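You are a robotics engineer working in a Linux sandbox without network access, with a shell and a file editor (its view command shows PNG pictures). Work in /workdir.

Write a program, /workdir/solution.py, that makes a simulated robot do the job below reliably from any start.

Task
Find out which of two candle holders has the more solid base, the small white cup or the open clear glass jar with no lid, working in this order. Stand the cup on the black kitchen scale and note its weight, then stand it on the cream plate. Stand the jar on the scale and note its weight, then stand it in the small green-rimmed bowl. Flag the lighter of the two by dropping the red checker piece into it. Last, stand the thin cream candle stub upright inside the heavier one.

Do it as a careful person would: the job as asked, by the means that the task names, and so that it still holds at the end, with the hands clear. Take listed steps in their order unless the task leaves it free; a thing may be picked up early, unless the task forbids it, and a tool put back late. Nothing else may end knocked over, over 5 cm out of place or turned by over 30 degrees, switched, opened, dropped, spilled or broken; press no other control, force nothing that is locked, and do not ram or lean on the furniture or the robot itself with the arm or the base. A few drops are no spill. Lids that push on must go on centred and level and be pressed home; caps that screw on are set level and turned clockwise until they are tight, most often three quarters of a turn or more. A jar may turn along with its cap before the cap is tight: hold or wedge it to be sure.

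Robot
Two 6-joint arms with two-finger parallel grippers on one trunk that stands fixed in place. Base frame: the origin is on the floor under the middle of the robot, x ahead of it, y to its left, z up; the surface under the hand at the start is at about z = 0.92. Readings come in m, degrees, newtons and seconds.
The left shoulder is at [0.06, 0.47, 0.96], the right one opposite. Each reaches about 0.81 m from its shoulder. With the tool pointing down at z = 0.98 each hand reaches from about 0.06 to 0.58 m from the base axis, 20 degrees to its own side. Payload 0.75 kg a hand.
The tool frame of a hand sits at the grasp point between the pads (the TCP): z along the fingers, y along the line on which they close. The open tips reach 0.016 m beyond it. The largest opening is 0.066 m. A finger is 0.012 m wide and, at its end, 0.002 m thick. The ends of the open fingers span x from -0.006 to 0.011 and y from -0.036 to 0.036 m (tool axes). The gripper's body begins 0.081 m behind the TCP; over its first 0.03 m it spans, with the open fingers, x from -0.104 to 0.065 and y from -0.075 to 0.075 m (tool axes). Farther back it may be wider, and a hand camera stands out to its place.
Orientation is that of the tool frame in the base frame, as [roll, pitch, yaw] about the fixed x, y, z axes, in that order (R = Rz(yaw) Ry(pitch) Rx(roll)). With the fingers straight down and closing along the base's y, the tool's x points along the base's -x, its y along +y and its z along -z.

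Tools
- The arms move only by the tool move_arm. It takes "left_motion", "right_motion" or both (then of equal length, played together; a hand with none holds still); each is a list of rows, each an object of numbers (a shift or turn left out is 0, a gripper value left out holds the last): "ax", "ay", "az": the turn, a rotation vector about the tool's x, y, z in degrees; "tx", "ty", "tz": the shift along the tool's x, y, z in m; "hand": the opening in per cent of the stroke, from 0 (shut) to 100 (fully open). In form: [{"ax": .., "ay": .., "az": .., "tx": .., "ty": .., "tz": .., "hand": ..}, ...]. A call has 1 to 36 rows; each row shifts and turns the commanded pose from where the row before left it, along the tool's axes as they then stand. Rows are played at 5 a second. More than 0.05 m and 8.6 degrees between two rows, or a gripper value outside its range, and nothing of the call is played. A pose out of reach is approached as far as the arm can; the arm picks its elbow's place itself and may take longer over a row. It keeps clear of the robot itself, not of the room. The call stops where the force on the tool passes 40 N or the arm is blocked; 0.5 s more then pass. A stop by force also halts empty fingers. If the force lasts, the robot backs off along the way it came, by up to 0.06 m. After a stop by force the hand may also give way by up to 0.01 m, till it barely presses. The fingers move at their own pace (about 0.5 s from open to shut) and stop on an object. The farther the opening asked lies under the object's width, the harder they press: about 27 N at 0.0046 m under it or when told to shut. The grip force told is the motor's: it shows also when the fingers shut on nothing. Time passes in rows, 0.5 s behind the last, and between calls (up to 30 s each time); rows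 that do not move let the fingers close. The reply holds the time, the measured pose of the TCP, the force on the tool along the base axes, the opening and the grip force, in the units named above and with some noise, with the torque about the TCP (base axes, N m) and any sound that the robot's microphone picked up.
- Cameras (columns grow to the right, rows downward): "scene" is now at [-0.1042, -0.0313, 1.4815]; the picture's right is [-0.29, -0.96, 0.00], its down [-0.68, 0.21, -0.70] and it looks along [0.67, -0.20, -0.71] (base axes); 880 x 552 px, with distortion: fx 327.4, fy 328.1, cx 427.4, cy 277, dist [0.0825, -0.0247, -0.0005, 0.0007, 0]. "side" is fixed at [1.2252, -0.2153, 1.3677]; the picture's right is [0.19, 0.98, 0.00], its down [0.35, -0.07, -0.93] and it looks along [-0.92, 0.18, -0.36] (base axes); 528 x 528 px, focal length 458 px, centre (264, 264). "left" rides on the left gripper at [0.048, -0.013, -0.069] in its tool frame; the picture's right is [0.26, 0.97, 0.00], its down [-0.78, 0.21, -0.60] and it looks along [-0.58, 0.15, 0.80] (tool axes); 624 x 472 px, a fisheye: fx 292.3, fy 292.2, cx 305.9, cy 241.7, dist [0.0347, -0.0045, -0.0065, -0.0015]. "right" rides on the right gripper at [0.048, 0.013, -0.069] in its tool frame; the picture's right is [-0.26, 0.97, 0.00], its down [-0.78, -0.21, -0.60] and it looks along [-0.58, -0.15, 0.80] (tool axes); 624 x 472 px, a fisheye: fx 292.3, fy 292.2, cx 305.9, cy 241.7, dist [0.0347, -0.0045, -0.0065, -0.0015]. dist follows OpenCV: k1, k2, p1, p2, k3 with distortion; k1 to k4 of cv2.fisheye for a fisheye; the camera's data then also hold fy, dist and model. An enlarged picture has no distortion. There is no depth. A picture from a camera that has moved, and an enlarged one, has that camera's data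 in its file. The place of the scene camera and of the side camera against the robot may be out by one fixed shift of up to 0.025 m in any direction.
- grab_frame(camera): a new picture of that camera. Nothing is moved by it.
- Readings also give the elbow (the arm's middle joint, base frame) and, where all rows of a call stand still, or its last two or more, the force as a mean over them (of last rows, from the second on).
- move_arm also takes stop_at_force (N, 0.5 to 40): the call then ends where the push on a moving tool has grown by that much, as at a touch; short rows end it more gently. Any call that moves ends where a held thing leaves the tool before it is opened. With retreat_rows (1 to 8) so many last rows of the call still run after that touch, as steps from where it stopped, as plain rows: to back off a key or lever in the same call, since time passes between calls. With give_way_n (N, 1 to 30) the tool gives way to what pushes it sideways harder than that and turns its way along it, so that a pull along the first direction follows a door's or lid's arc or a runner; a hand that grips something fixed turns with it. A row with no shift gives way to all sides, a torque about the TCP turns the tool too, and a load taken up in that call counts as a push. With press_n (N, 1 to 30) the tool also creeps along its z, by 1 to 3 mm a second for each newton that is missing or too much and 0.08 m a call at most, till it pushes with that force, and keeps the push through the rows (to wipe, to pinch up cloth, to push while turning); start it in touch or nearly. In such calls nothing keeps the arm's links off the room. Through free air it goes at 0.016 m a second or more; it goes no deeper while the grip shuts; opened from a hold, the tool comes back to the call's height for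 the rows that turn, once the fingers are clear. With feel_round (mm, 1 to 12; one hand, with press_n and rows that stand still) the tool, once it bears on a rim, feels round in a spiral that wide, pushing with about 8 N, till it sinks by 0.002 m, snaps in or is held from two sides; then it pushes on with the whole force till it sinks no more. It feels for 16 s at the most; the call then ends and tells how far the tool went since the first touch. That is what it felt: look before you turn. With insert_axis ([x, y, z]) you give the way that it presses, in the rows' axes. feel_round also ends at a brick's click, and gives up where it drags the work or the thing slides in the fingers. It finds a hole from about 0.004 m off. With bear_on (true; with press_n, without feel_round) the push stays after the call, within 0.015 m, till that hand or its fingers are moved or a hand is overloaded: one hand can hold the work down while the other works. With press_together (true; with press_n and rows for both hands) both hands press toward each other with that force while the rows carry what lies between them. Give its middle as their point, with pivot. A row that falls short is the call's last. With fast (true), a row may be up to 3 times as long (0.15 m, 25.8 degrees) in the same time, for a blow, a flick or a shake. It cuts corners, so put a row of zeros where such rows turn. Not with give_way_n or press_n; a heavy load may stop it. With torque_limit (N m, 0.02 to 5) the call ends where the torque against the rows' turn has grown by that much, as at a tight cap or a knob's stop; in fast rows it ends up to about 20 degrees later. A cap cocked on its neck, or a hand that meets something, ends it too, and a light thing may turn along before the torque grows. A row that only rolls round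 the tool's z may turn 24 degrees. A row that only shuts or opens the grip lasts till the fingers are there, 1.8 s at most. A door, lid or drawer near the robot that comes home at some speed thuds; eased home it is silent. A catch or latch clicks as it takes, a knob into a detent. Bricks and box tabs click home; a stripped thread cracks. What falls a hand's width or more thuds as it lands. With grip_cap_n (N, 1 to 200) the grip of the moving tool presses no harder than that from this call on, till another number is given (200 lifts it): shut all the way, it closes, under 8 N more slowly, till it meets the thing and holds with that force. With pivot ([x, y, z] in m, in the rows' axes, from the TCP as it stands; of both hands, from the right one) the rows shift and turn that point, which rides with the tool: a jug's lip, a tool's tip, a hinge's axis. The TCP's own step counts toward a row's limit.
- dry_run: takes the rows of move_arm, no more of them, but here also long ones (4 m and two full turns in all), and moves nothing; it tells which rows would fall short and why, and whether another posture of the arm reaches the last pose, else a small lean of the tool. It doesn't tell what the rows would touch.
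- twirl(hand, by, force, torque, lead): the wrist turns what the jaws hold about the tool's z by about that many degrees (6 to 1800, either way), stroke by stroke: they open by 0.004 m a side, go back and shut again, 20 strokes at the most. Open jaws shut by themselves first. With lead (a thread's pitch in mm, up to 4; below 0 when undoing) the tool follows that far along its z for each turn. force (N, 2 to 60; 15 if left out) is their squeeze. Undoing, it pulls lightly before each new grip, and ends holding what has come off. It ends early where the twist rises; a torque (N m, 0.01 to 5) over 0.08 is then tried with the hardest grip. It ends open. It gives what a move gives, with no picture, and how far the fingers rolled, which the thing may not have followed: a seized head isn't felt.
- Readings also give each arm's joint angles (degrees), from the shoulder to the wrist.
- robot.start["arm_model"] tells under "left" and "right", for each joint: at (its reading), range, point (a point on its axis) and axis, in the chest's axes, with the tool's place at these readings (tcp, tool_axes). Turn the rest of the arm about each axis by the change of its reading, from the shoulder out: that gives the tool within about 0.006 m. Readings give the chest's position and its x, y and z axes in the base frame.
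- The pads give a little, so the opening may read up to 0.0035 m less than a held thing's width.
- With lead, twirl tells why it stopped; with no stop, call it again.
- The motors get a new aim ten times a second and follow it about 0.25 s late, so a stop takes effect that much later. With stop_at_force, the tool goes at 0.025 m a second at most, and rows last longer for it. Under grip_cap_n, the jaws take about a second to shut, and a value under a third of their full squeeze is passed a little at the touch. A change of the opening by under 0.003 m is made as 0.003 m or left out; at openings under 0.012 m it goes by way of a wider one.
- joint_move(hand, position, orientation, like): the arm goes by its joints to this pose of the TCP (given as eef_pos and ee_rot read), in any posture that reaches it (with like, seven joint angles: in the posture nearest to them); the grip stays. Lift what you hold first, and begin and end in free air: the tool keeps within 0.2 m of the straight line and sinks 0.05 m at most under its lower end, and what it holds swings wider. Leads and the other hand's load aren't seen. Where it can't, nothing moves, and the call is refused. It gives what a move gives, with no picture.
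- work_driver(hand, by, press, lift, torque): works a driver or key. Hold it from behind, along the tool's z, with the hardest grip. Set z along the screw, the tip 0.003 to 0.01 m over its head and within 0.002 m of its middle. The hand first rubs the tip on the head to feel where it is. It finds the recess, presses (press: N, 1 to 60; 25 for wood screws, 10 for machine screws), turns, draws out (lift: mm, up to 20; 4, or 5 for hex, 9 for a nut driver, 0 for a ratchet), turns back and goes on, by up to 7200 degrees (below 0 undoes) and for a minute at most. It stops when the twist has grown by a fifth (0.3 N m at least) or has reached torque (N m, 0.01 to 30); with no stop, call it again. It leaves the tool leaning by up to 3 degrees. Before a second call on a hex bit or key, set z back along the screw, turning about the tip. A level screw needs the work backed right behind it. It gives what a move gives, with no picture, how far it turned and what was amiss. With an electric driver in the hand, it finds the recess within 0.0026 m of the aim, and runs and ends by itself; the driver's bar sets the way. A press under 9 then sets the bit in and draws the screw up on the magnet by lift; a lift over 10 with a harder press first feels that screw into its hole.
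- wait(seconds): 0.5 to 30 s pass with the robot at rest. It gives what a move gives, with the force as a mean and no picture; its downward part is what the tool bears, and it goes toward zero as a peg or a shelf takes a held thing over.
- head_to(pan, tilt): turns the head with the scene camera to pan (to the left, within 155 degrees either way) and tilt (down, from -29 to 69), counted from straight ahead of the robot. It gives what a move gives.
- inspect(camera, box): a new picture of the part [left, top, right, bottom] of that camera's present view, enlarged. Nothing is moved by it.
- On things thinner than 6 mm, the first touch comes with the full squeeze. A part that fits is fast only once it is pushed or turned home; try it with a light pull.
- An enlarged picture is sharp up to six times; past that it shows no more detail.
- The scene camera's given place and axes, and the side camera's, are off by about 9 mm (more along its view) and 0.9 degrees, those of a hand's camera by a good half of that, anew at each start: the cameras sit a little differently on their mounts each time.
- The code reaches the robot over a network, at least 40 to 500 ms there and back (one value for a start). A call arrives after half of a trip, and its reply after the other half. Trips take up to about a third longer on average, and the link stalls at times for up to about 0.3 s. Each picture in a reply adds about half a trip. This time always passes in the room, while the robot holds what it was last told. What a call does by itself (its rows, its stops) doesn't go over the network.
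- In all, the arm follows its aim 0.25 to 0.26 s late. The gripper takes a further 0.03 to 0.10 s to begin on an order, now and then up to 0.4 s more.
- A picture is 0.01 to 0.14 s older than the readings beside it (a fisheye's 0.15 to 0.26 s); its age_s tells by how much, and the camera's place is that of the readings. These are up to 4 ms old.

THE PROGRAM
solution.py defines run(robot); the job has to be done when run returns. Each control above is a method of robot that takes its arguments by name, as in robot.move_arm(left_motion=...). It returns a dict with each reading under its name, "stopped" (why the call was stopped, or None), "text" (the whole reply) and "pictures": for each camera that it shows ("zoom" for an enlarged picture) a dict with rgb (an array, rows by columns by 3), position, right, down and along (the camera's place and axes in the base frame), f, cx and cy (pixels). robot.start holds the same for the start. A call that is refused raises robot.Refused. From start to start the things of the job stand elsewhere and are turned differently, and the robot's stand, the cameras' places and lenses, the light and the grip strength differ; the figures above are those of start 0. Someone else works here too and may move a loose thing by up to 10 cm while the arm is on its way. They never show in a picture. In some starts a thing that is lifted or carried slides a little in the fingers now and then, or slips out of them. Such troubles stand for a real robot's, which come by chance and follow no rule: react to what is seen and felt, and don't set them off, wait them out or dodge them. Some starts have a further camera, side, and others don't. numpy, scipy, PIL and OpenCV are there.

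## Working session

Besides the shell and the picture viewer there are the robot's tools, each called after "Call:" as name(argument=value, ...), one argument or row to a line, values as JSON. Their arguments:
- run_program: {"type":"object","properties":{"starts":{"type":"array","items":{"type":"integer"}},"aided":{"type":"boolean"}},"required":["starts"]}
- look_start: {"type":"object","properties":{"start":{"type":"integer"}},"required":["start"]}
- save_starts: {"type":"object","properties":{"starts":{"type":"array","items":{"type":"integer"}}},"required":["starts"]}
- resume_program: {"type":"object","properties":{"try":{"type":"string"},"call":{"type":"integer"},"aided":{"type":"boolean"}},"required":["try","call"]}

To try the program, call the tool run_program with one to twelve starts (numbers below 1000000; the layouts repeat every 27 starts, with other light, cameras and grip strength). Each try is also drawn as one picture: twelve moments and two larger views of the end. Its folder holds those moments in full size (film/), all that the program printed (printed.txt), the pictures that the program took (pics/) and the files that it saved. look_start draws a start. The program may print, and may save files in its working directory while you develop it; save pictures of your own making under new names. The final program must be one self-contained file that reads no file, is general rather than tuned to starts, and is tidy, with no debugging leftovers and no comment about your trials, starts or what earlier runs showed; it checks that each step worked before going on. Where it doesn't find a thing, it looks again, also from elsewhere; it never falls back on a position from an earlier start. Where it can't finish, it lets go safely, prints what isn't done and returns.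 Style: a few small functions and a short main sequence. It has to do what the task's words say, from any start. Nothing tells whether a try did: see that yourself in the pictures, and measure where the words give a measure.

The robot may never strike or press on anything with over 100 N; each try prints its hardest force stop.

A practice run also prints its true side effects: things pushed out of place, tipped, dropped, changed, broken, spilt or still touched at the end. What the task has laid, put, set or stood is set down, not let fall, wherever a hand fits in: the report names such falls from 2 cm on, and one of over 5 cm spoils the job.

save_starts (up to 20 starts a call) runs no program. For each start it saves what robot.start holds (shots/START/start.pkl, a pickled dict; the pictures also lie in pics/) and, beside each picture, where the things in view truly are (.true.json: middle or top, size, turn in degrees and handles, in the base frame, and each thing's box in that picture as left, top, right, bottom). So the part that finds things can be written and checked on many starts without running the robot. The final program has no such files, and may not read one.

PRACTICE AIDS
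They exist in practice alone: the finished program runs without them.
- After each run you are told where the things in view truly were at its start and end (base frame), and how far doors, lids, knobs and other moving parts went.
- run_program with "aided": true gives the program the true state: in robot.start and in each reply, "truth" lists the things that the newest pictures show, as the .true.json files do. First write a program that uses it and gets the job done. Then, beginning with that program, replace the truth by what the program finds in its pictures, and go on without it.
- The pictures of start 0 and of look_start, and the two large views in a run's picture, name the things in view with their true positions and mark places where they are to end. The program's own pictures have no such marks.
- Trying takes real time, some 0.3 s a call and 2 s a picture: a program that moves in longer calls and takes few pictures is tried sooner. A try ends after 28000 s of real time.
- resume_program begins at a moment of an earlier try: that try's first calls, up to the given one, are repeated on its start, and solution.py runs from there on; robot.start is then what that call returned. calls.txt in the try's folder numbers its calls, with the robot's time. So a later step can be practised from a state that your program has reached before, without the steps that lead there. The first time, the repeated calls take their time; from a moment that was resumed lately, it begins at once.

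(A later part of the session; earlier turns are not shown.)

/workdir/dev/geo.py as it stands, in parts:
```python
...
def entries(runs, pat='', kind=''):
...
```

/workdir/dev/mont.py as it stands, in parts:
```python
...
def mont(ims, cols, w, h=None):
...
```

```bash
cd /workdir; cat dev/aided.py dev/rec.py; cat dev/geo.py dev/common.py dev/show.py dev/mont.py
```

```text
NAMES = dict(cup='espresso cup', jar='mason jar', plate='side plate', bowl='pudding basin', checker='checker', candle='candle stub')
H = dict(cup=0.058, jar=0.089, checker=0.009, candle=0.063)
WALL = dict(cup=0.029, jar=0.0265, checker=0, candle=0)
DEPTH = dict(cup=0.007, jar=0.004, checker=-0.008, candle=0.004)
def run(robot):
    arms = {s: Arm(robot, s) for s in ('left', 'right')}
    def base(n):
        if n == 'scale': return np.array(robot.truth['kitchen scale pan']['top'])
        t = robot.truth[NAMES[n]]; p = np.array(t['centre']); p[2] -= t['size'][2] / 2
        if n == 'cup':
            y = np.radians(t['yaw']); p -= 0.0195 * np.array([np.cos(y), np.sin(y), 0])
        if n == 'plate': p[2] = 0.928
        if n == 'bowl': p[2] = 0.930
        return p
    def snap(a, tag, side=False):
        robot.tag = tag; robot.grab_frame(camera=a.side)
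        if side:
            p = robot.start['pictures']['side']; d = a.pos - [0,0,0.02] - p['position']
            u, v = p['cx'] + p['f'] * (d @ p['right']) / (d @ p['along']), p['cy'] + p['f'] * (d @ p['down']) / (d @ p['along'])
            h = 0.11 * p['f'] / (d @ p['along']); u, v = np.clip([u, v], h, 527 - h)
            robot.inspect(camera='side', box=[int(u - h), int(v - h), int(u + h), int(v + h)])
    def tell(a, n):
        t = robot.truth[NAMES[n]]; print('   TRUE', n, np.round(base(n), 3), 'tilt', t['tilt'], 'yaw', t['yaw'], 'rel tcp', np.round((base(n) - a.pos) * 1000))
    def home(a):
        a.move(a.pos * [1, 1, 0] + UP * 1.12 - a.rot.apply(UP) * [0.08, 0.08, 0])
        a.move(a.shoulder + [0.25, 0, 0.2], pointing(0, 0.15), speed=0.2)
    def tilt_for(a, pts, least):
        for t in np.radians(np.arange(least, 70, 2.0)):
            if all(a.joints(p, pointing(a.bearing(p), t))[2] > np.radians(36) for p in pts): break
        return t
    def carry(a, n, dest, dz=0.0):
        print('CARRY', n, dest, a.side)
        if robot.truth[NAMES[n]]['tilt'] > 20 or np.linalg.norm(base(n) - a.shoulder) > 0.76: return
        b = base(n); g = b + UP * (H[n] - DEPTH[n]); goal = base(dest) + UP * dz
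        tilt = tilt_for(a, [g + UP * 0.02, goal + UP * (H[n] + 0.02)], 20 if WALL[n] else 6)
        yaw = a.bearing(b); R = pointing(yaw, tilt); s = 1
        if n == 'cup':
            y = np.radians(robot.truth[NAMES[n]]['yaw']); s = -1 if np.sin(y - yaw) > 0.3 else 1
        g = g + R.apply([0, s * WALL[n], 0]) - R.apply(UP) * [0.004, 0.004, 0]
        if WALL[n]:
            S, D = dict(cup=(0.030, 0.022), jar=(0.026, 0.017))[n]; sl = np.tan(tilt + 0.24); w = 0.0102 * np.cos(tilt)
            D = min(D, (S - w) / sl); fwd = np.array([np.cos(yaw), np.sin(yaw), 0])
            g = b + UP * (H[n] - D) + fwd * (D * sl - w) / 2 + R.apply([-0.0056, s * WALL[n], -0.0165])
        if n == 'checker': g = b + UP * 0.002 - R.apply(UP) * 0.016
        print('  tilt', np.degrees(tilt), 'side', s)
        pre = g + UP * 0.045 - R.apply(UP) * 0.03
        a.move(pre + UP * 0.06 - R.apply(UP) * 0.05, R, speed=0.2, hand=100); snap(a, 'far ' + n)
        a.settle(pre, R); snap(a, 'pre ' + n); tell(a, n)
        g = g + base(n) - b
        opening = 58 if WALL[n] else 80
        a.settle(g + UP * 0.028 - R.apply(UP) * 0.005, R, hand=opening, speed=0.06); snap(a, 'near ' + n)
        a.settle(g, R, speed=0.04); tell(a, n)
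        a.grip(0); snap(a, 'gripped ' + n); tell(a, n)
        rel = a.rot.inv().apply(base(n) - a.pos)
        a.move(g + UP * 0.06 - R.apply(UP) * [0.04, 0.04, 0], R, speed=0.06); snap(a, 'held ' + n, True); tell(a, n)
        R = pointing(a.bearing(goal), tilt); p = goal - R.apply(rel)
        z = max(a.pos[2], p[2] + (0.08 if n == 'candle' else 0.055))
        a.move(np.r_[a.pos[:2], z]); a.move(np.r_[p[:2], z] - R.apply(UP) * [0.04, 0.04, 0], R); snap(a, f'held {n} over {dest}'); tell(a, n)
        goal = base(dest) + UP * dz
        if np.linalg.norm(a.pos - base(n)) > 0.11 or a.width < 0.001:
            print('LOST', n); a.grip(100); home(a); overview(); return
        p = goal + a.pos - base(n)
        a.settle(p + UP * (0.06 if n == 'candle' else 0.015), R, speed=0.05); snap(a, f'held {n} over {dest}'); tell(a, n)
        p = goal + a.pos - base(n)
        if n == 'checker': a.move(p, R, speed=0.03)
        else:
            a.move(p + UP * 0.009, R, speed=0.03)
            for i in range(9):
                z = a.pos[2]; a.move(np.r_[p[:2], z - 0.003], R); tell(a, n)
                if z - a.pos[2] < 0.001 and i > 0: break
        snap(a, f'set {n} on {dest}')
        a.grip(dict(cup=55, jar=52, checker=55, candle=55)[n]); snap(a, f'released {n} on {dest}'); tell(a, n)
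        a.move(a.pos + UP * 0.03 - R.apply(UP) * 0.005, R, speed=0.04)
        a.move(a.pos + UP * 0.02 - R.apply(UP) * 0.03, R, hand=100); snap(a, f'after {n} on {dest}'); tell(a, n)
        home(a); overview()
        if dest == 'scale':
            p = robot.grab_frame(camera='scene')['pictures']['scene']; d = goal - [0.104, 0, 0] - p['position']
            u, v = p['cx'] + p['f'] * (d @ p['right']) / (d @ p['along']), p['cy'] + p['f'] * (d @ p['down']) / (d @ p['along'])
            robot.tag = 'display ' + n; robot.inspect(camera='scene', box=[int(u - 72), int(v - 45), int(u + 72), int(v + 45)])
    def overview():
        robot.tag = 'overview'; robot.inspect(camera='scene', box=[200, 130, 680, 430])
    for a in arms.values():
        a.move(a.shoulder + [0.25, 0, 0.2], pointing(0, 0.15), speed=0.2)
        for o in (100, 60, 25):
            a.grip(o); snap(a, 'fingers')
    robot.head_to(pan=0, tilt=45); overview()
    L, R_ = arms['left'], arms['right']
    carry(L if base('cup')[1] > 0 else R_, 'cup', 'scale')
    carry(L if base('cup')[1] > -0.15 else R_, 'cup', 'plate')
    carry(R_, 'jar', 'scale')
    carry(R_, 'jar', 'bowl')
    carry(R_, 'checker', 'jar', 0.085)
    carry(L, 'candle', 'cup', 0.009)

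# ---- development recorder (never part of the final program) ----
import pickle as _pk
class Recorder:
    def __init__(s, robot):
        s._r = robot; s.start = robot.start; s.Refused = robot.Refused; s.n = 0; s.log = []; s.tag = ''
        s.truth = {t['name']: t for t in robot.start.get('truth', [])}
        s.last = {k: v for k, v in robot.start.items() if k not in ('pictures', 'text', 'truth')}
    def __getattr__(s, name):
        f = getattr(s._r, name)
        def call(**k):
            s.n += 1
            r = f(**k)
            fresh = {t['name']: t for t in r.get('truth', [])}
            s.truth = {**s.truth, **fresh}
            s.last = {**s.last, **{a: v for a, v in r.items() if a not in ('pictures', 'text', 'truth')}}
            extra = {a: v for a, v in r.items() if not a.startswith(('left', 'right', 'chest', 'head', 'time', 'text', 'pictures', 'truth', 'taken')) and v and 'times' not in a}
            if extra: print('   [call', s.n, name, extra, ']')
            s.log.append(dict(n=s.n, name=name, args=k, tag=s.tag, read=s.last, truth=s.truth, fresh=list(fresh), pics=list(r.get('pictures', {}))))
            return r
        return call
    def save(s): _pk.dump(s.log, open('log.pkl', 'wb'))
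_run = run
def run(robot):
    global REC
    REC = Recorder(robot)
    try: _run(REC)
    finally: REC.save()
import json, numpy as np, cv2
from scipy.spatial.transform import Rotation as Rot
from scipy import ndimage
def loadpic(f):
    f=f.rsplit('.',1)[0] if f.endswith(('.png','.json')) else f
    p=json.load(open(f+'.json')); p={k:(np.array(v) if isinstance(v,list) else v) for k,v in p.items()}
    p['rgb']=cv2.imread(f+'.png')[...,::-1].copy(); return p
def project(p,P):
    X=(P-p['position'])@np.array([p['right'],p['down'],p['along']]).T
    x,y,z=X[...,0],X[...,1],X[...,2]; r=np.hypot(x,y)+1e-9
    if p.get('model')=='fisheye':
        t=np.arctan2(r,z); k=p['dist']; g=t*(1+t*t*(k[0]+t*t*(k[1]+t*t*(k[2]+t*t*k[3]))))/r
    elif p.get('model')=='radial':
        t=r/z; k=p['dist']; g=(1+t*t*(k[0]+t*t*k[1]))/z
    else: g=1/z
    return np.stack([p['cx']+p['f']*x*g,p['cy']+p.get('fy',p['f'])*y*g],-1)
def ring(r,h,n=90):
    a=np.linspace(0,2*np.pi,n,endpoint=False); return np.stack([r*np.cos(a),r*np.sin(a),h+0*a],-1)
def draw(im,uv,c=(255,0,0),s=1):
    for u,v in uv.reshape(-1,2): cv2.circle(im,(int((u+.5)*s*16-8),int((v+.5)*s*16-8)),10,c,-1,cv2.LINE_AA,4)
import glob, pickle, re, os
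def entries(runs, pat='', kind=''):
    for r in sorted(sum([glob.glob(f'/workdir/runs/{x}') for x in runs.split(',')],[])):
        if not os.path.exists(r+'/log.pkl'): continue
        files=sorted((f for f in glob.glob(r+'/pics/*.png') if not os.path.basename(f).startswith('000')),key=lambda f:int(os.path.basename(f).split('_')[0]))
        es=[e for e in pickle.load(open(r+'/log.pkl','rb')) if e['pics']]
        if len(es)!=len(files): print('count mismatch',r,len(es),len(files))
        for e,f in zip(es,files):
            if re.search(pat,e['tag']) and re.search(kind,e['args']['camera']+' '+e['pics'][0]):
                yield dict(e,file=f,run=os.path.basename(r),cam=e['args']['camera'])
import pickle, json, glob, os
import numpy as np, cv2
def load(s):
    return pickle.load(open(f'/workdir/shots/{s}/start.pkl','rb'))
def truth(s):
    T={}
    for f in sorted(glob.glob(f'/workdir/shots/{s}/pics/*.true.json')):
        cam=os.path.basename(f)[4:].split('.')[0]
        for t in json.load(open(f))['things']:
            d=T.setdefault(t['name'],dict(t)); d.setdefault('boxes',{})
            if 'box' in t: d['boxes'][cam]=t['box']
    return T
import sys; sys.path.insert(0,'/workdir/dev')
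from mont import mont
from geo import *
run,pat,kind,cols,w,h=sys.argv[1:4]+list(map(int,sys.argv[4:7]))
ims=[]
for e in entries(run,pat,kind):
    if len(sys.argv)>7 and not int(sys.argv[7])<=e['n']<=int(sys.argv[8]): continue
    im=cv2.imread(e['file'])
    if e['cam'] in ('left','right'): im=im[::-1,::-1].copy()
    cv2.putText(im,f"{e['n']} {e['tag']}",(5,25),0,0.8,(255,255,0),2); ims.append(im)
cv2.imwrite('/workdir/view/a.png',mont(ims,cols,w,h)); print(len(ims))
import sys, cv2, numpy as np
def mont(ims, cols, w, h=None):
    h=h or w; out=[]
    for im in ims:
        if isinstance(im,str): im=cv2.imread(im)
        if im.ndim==2: im=cv2.cvtColor(im,cv2.COLOR_GRAY2BGR)
        s=min(w/im.shape[1],h/im.shape[0]); im=cv2.resize(im,None,fx=s,fy=s,interpolation=cv2.INTER_AREA if s<1 else cv2.INTER_CUBIC)
        c=np.zeros((h,w,3),np.uint8); c[:im.shape[0],:im.shape[1]]=im[:h,:w]; out.append(c)
    while len(out)%cols: out.append(np.zeros((h,w,3),np.uint8))
    return np.vstack([np.hstack(out[i:i+cols]) for i in range(0,len(out),cols)])
if __name__=='__main__':
    o,cols,w,h=sys.argv[1],*map(int,sys.argv[2:5])
    cv2.imwrite(o,mont(sys.argv[5:],cols,w,h))
```

```bash
cd /workdir; ls runs/014_start10; grep -v '  mv' runs/014_start10/printed.txt | cut -c1-160 | uniq | awk '/CARRY jar scale/,/CARRY candle/' | head -60
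```

```text
calls.txt
film
film.png
log.pkl
pics
printed.txt
solution.py
CARRY jar scale right
  tilt 29.999999999999996 side 1
   TRUE jar [ 0.554 -0.096  0.92 ] tilt 0 yaw 33.0 rel tcp [  28.  -12. -158.]
   TRUE jar [ 0.554 -0.096  0.92 ] tilt 0 yaw 33.0 rel tcp [ 15. -21. -89.]
  grip 0 0.0034 32.9 [-9.  -8.3  0. ]
   TRUE jar [ 0.552 -0.091  0.922] tilt 5 yaw 34.0 rel tcp [ 14. -17. -86.]
   [call 114 move_arm {'stopped': 'stopped in row 6 (right hand): the held thing left the tool; the commanded pose is now the measured one', 'stopped in row 6 (
   TRUE jar [ 0.537 -0.084  0.92 ] tilt 0 yaw 33.0 rel tcp [  11.    2. -138.]
   TRUE jar [ 0.537 -0.084  0.92 ] tilt 0 yaw 33.0 rel tcp [ 179.  -61. -151.]
LOST jar
  grip 100 0.0655 0.1 [1.9 6.  3. ]
CARRY jar bowl right
  tilt 28.0 side 1
   TRUE jar [ 0.537 -0.084  0.92 ] tilt 0 yaw 33.0 rel tcp [  27.  -12. -162.]
   TRUE jar [ 0.537 -0.084  0.92 ] tilt 0 yaw 33.0 rel tcp [ 17. -21. -88.]
  grip 0 0.0034 33.2 [-18.1 -16.8  -0.9]
   TRUE jar [ 0.535 -0.08   0.922] tilt 6 yaw 34.0 rel tcp [ 15. -17. -85.]
   [call 142 move_arm {'stopped': 'stopped in row 5 (right hand): the held thing left the tool; the commanded pose is now the measured one', 'stopped in row 5 (
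   TRUE jar [ 0.521 -0.072  0.92 ] tilt 0 yaw 39.0 rel tcp [  13.    3. -135.]
   TRUE jar [ 0.521 -0.072  0.92 ] tilt 0 yaw 39.0 rel tcp [  45.  225. -138.]
LOST jar
  grip 100 0.0658 0.1 [0.6 1.7 2.2]
CARRY checker jar right
  tilt 28.0 side 1
   TRUE checker [ 0.262 -0.236  0.92 ] tilt 0 yaw 49.0 rel tcp [ 14.  16. -86.]
   TRUE checker [ 0.262 -0.236  0.92 ] tilt 0 yaw 49.0 rel tcp [  5.   5. -15.]
  grip 0 0.0281 32.9 [-5.8 -6.6  0.4]
   TRUE checker [ 0.255 -0.23   0.921] tilt 1 yaw 48.0 rel tcp [ -2.  11. -15.]
   TRUE checker [ 0.242 -0.243  0.978] tilt 0 yaw 48.0 rel tcp [ -3.  13. -14.]
   TRUE checker [ 0.507 -0.085  1.068] tilt 2 yaw 40.0 rel tcp [ -0.   9. -15.]
   TRUE checker [ 0.521 -0.071  1.018] tilt 1 yaw 40.0 rel tcp [ -0.  10. -15.]
  grip 55 0.0361 0.0 [12.   9.9  7.4]
   TRUE checker [ 0.521 -0.073  0.924] tilt 0 yaw 40.0 rel tcp [  0.   8. -94.]
   TRUE checker [ 0.521 -0.073  0.924] tilt 0 yaw 40.0 rel tcp [  12.   20. -169.]
CARRY candle cup left
```

```bash
cd /workdir; grep -n -m1 -B12 -A4 'call' runs/014_start7/printed.txt | cut -c1-260; grep -c LOST runs/014*/printed.txt
```

```text
41-  grip 55 0.0359 0.1 [0.7 1.5 6.9]
42-   TRUE cup [ 0.391 -0.021  0.94 ] tilt 5 yaw -9.0 rel tcp [ 38. -27. -63.]
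43-  mv r 55.8 d [-2. -3. 33.] err [-1.6  0.4 -7.2] 0.9 F [ -0.3  -1.  -10.8] w 0.0359 0.1
44-  mv r 57.2 d [-14. -19.  38.] err [0.2 1.4 1.5] 0.6 F [ 8.3 14.4  0.8] w 0.066 0.0
45-   TRUE cup [ 0.389 -0.021  0.938] tilt 0 yaw -4.0 rel tcp [  53.   -6. -131.]
46-  mv r 59.3 d [-37. -51.  51.] err [-0.7  0.1  0.1] 0.3 F [ 7.4 14.1  3.8] w 0.066 0.0
47-  mv r 63.2 d [  12. -404.   40.] err [-1.  -0.7  2.8] 0.7 F [-10.1   1.1 -13.7] w 0.066 0.0
48-CARRY cup plate left
49-  tilt 20.0 side -1
50-  mv l 68.0 d [  40. -487.   14.] err [-11.1  23.8 -20.9] 0.1 F [-7.6 13.5 -5.7] w 0.066 0.1
51-  mv l 70.3 d [ 21. -38. -86.] err [-0.9 -2.7  2.6] 0.5 F [ 4.1 -6.2  9.2] w 0.066 0.0
52-  mv l 71.5 d [ 1.  3. -3.] err [-0.6 -2.2 -3.2] 0.2 F [ 15.1 -26.1  10.5] w 0.066 0.1
53:   [call 61 move_arm {'stopped': 'stopped in row 2 (left hand): the force on the tool passed its limit at 40 N (the readings are from after the stop); the commanded pose is now the measured one', 'stops so far': '1, the hardest at 40 N', 'stopped in row 2 (
54-  mv l 73.0 d [1. 2. 3.] err [-0.9 -0.2 -6.2] 0.6 F [ 5.2 -7.3  5.4] w 0.066 0.1
55-   [call 62 move_arm {'stops so far': '1, the hardest at 40 N'} ]
56-  mv l 74.2 d [1. 0. 6.] err [-0.8 -0.2 -1.6] 0.2 F [-12.7  21.7 -13.5] w 0.066 0.1
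57-   TRUE cup [ 0.389 -0.021  0.938] tilt 0 yaw -4.0 rel tcp [  29.   10. -125.]
runs/014_start0/printed.txt:0
runs/014_start1/printed.txt:0
runs/014_start10/printed.txt:2
runs/014_start11/printed.txt:0
runs/014_start15/printed.txt:0
runs/014_start18/printed.txt:1
runs/014_start2/printed.txt:0
runs/014_start6/printed.txt:0
runs/014_start7/printed.txt:0
runs/014_start8/printed.txt:0
```

```bash
cd /workdir; cut -c1-170 runs/014_start10/printed.txt | awk '/CARRY jar scale/,/CARRY jar bowl/' | head -30; python3 dev/show.py 014_start10 'jar' '' 4 440 340 100 120; echo; grep -v '  mv' runs/014_start18/printed.txt | cut -c1-140 | uniq | grep -B9 -A3 LOST
```

```text
CARRY jar scale right
  tilt 29.999999999999996 side 1
  mv r 108.6 d [195. 371.  24.] err [ -9.5  -6.7 -22.8] 1.5 F [-2.2 -2.8 -2.7] w 0.066 0.1
  mv r 110.5 d [ 29.  22. -81.] err [-0.6  0.5  3.1] 0.6 F [-22. -17. -12.] w 0.066 0.0
  mv r 111.8 d [ 1. -1. -3.] err [3.1 1.1 5. ] 1.2 F [21.5 17.6  9.6] w 0.066 0.1
  mv r 112.9 d [-3. -1. -5.] err [0.3 0.4 1.8] 0.5 F [21.5 19.4 10.3] w 0.066 0.0
  mv r 114.0 d [-0. -0. -2.] err [-0.6 -0.6 -2.2] 0.4 F [5.5 5.  6.1] w 0.066 0.1
   TRUE jar [ 0.554 -0.096  0.92 ] tilt 0 yaw 33.0 rel tcp [  28.  -12. -158.]
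  mv r 115.9 d [ 11.   8. -36.] err [-1.7 -0.1 -3.8] 0.2 F [8.7 6.7 8.3] w 0.038 0.3
  mv r 117.0 d [2. 0. 4.] err [-1.7 -0.9 -2.5] 0.5 F [-22.1 -18.1  -9.5] w 0.038 0.0
  mv r 118.1 d [2. 1. 3.] err [-0.6 -0.9 -0.3] 0.4 F [-22.4 -17.8 -11.4] w 0.038 0.0
  mv r 120.2 d [  3.   2. -32.] err [ 0.5 -0.1  2. ] 0.4 F [5.5 4.3 7.2] w 0.038 0.0
  mv r 121.3 d [-1.  0. -2.] err [ 0.3 -0.4 -0.6] 0.1 F [-14.5 -11.6  -4.4] w 0.038 0.0
   TRUE jar [ 0.554 -0.096  0.92 ] tilt 0 yaw 33.0 rel tcp [ 15. -21. -89.]
  grip 0 0.0034 32.9 [-9.  -8.3  0. ]
   TRUE jar [ 0.552 -0.091  0.922] tilt 5 yaw 34.0 rel tcp [ 14. -17. -86.]
   [call 114 move_arm {'stopped': 'stopped in row 6 (right hand): the held thing left the tool; the commanded pose is now the measured one', 'stopped in row 6 (right hand
  mv r 125.0 d [-16. -12.  60.] err [  3.4   1.2 -11.4] 0.4 F [-10.3  -7.6  -6.6] w 0.0 25.4
   TRUE jar [ 0.537 -0.084  0.92 ] tilt 0 yaw 33.0 rel tcp [  11.    2. -138.]
  mv r 126.6 d [ 0.  0. 21.] err [  2.3   1.7 -17. ] 1.3 F [-23.8 -19.7 -13.3] w 0.0 25.9
  mv r 129.1 d [-170.   60.   17.] err [ 0.6  0.8 -8.5] 1.3 F [11.7 18.2  6.9] w 0.0 25.4
   TRUE jar [ 0.537 -0.084  0.92 ] tilt 0 yaw 33.0 rel tcp [ 179.  -61. -151.]
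LOST jar
  grip 100 0.0655 0.1 [1.9 6.  3. ]
  mv r 133.2 d [-22. -31.  50.] err [ 2.3  0.1 -0.9] 0.4 F [ 6.4 10.2  1.9] w 0.0655 0.1
  mv r 136.6 d [ -28. -416.   41.] err [-1.7  1.3  1. ] 0.3 F [ -8.8   1.2 -12.6] w 0.0655 0.0
CARRY jar bowl right
7

   TRUE cup [0.474 0.197 0.925] tilt 0 yaw 18.0 rel tcp [  36.    5. -126.]
CARRY jar scale right
  tilt 20.0 side 1
   TRUE jar [ 0.54  -0.224  0.92 ] tilt 0 yaw 5.0 rel tcp [  21.  -20. -163.]
   TRUE jar [ 0.598 -0.259  0.92 ] tilt 0 yaw 12.0 rel tcp [ 70. -59. -88.]
  grip 0 0.0 26.3 [3.7 2.3 6.6]
   TRUE jar [ 0.598 -0.259  0.92 ] tilt 0 yaw 12.0 rel tcp [ 70. -59. -87.]
   TRUE jar [ 0.598 -0.259  0.92 ] tilt 0 yaw 12.0 rel tcp [  81.  -53. -146.]
   TRUE jar [ 0.598 -0.259  0.92 ] tilt 0 yaw 12.0 rel tcp [ 255. -210. -161.]
LOST jar
  grip 100 0.0659 0.0 [-1.6 -2.2  1.3]
CARRY jar bowl right
  tilt 20.0 side 1
```

View /workdir/view/a.png

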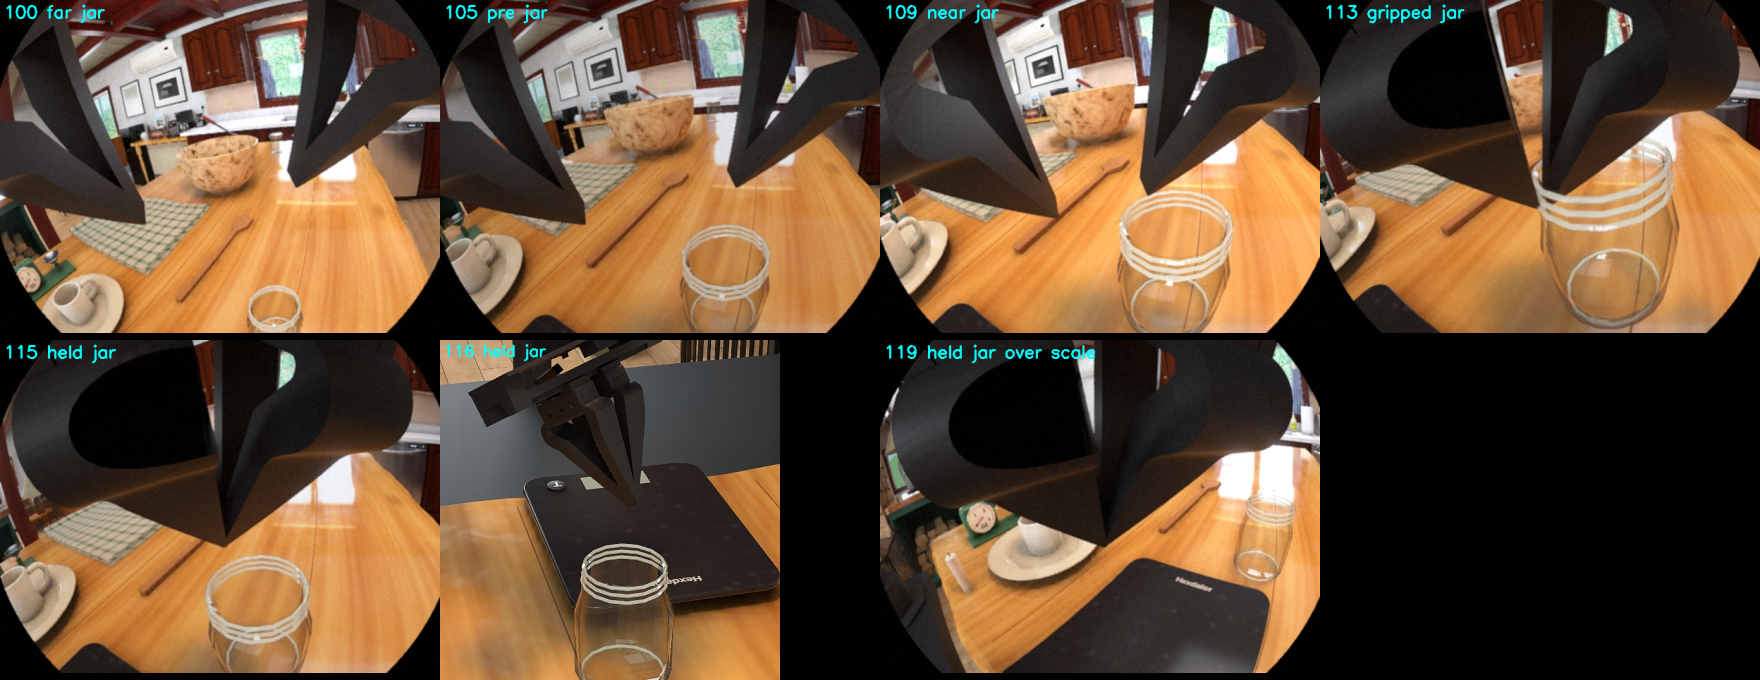

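```bash
cd /workdir
python3 - <<E
import sys; sys.path.insert(0,'dev')
from geo import *; from mont import mont
seen=set(); ims=[]
for e in entries('013*,014*','overview'):
    if e['run'] in seen: continue
    seen.add(e['run']); im=cv2.imread(e['file']); cv2.putText(im,e['run'],(5,25),0,0.8,(255,255,0),2); ims.append(im)
cv2.imwrite('view/a.png',mont(ims,3,660,411))
E
```

```text
(no output)
```

View /workdir/view/a.png

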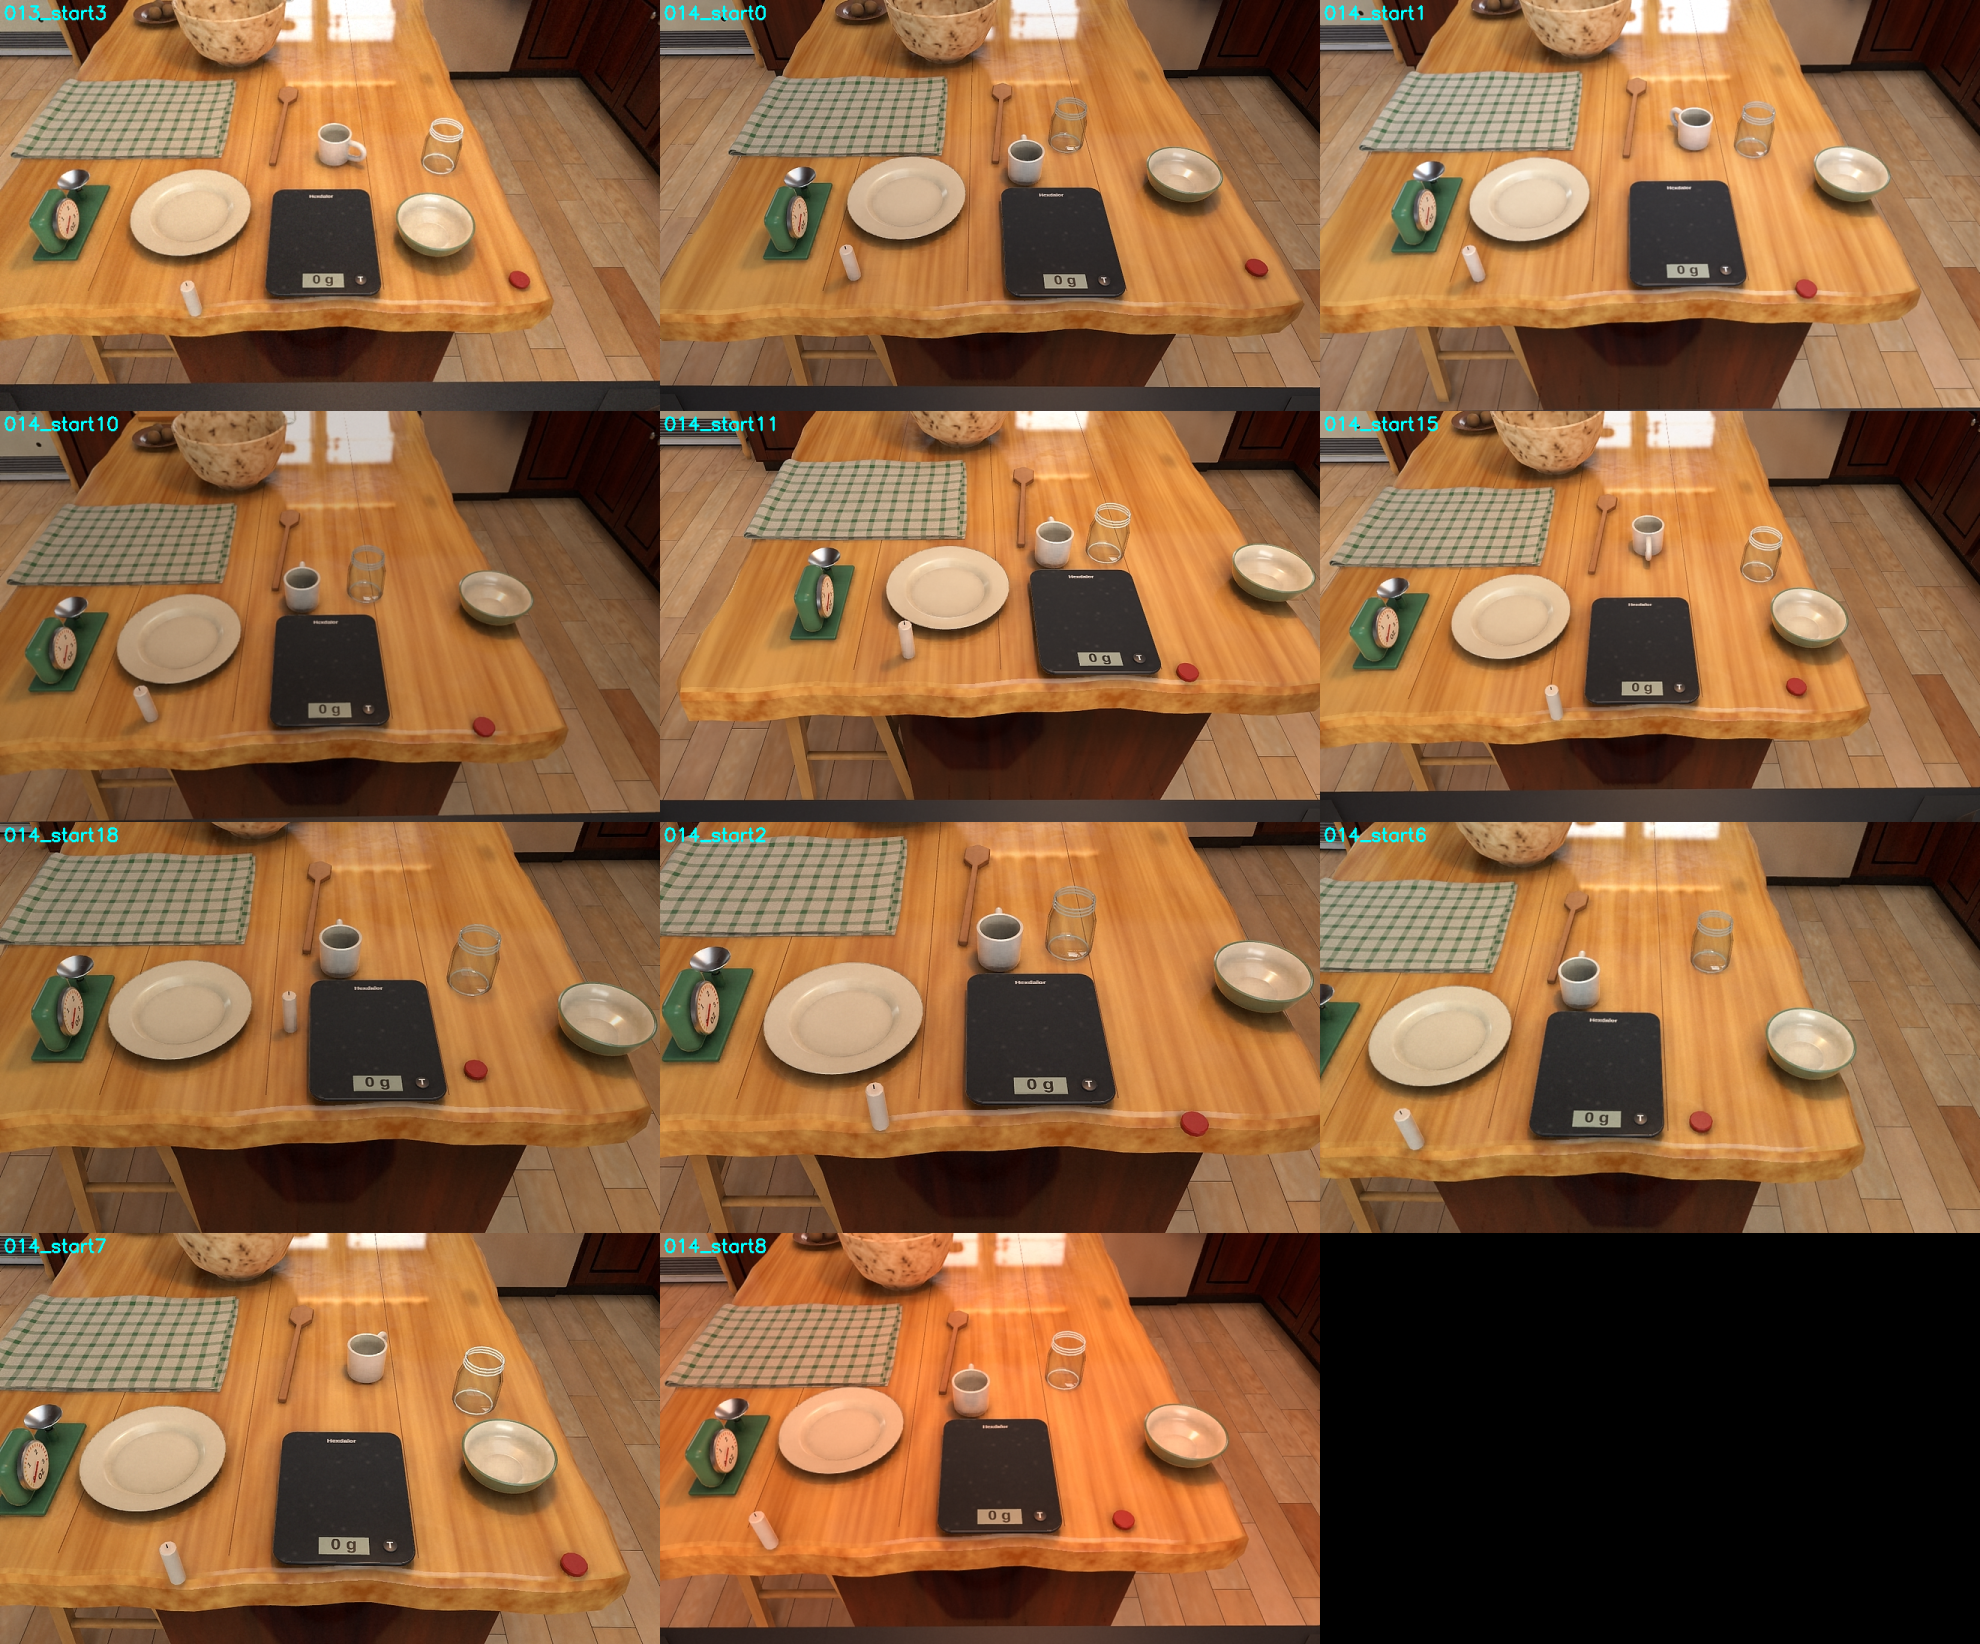

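```bash
cd /workdir; python3 dev/show.py 014_start8 'pre|near|^held' '^(left|right)' 5 400 303
```

```text
30
```

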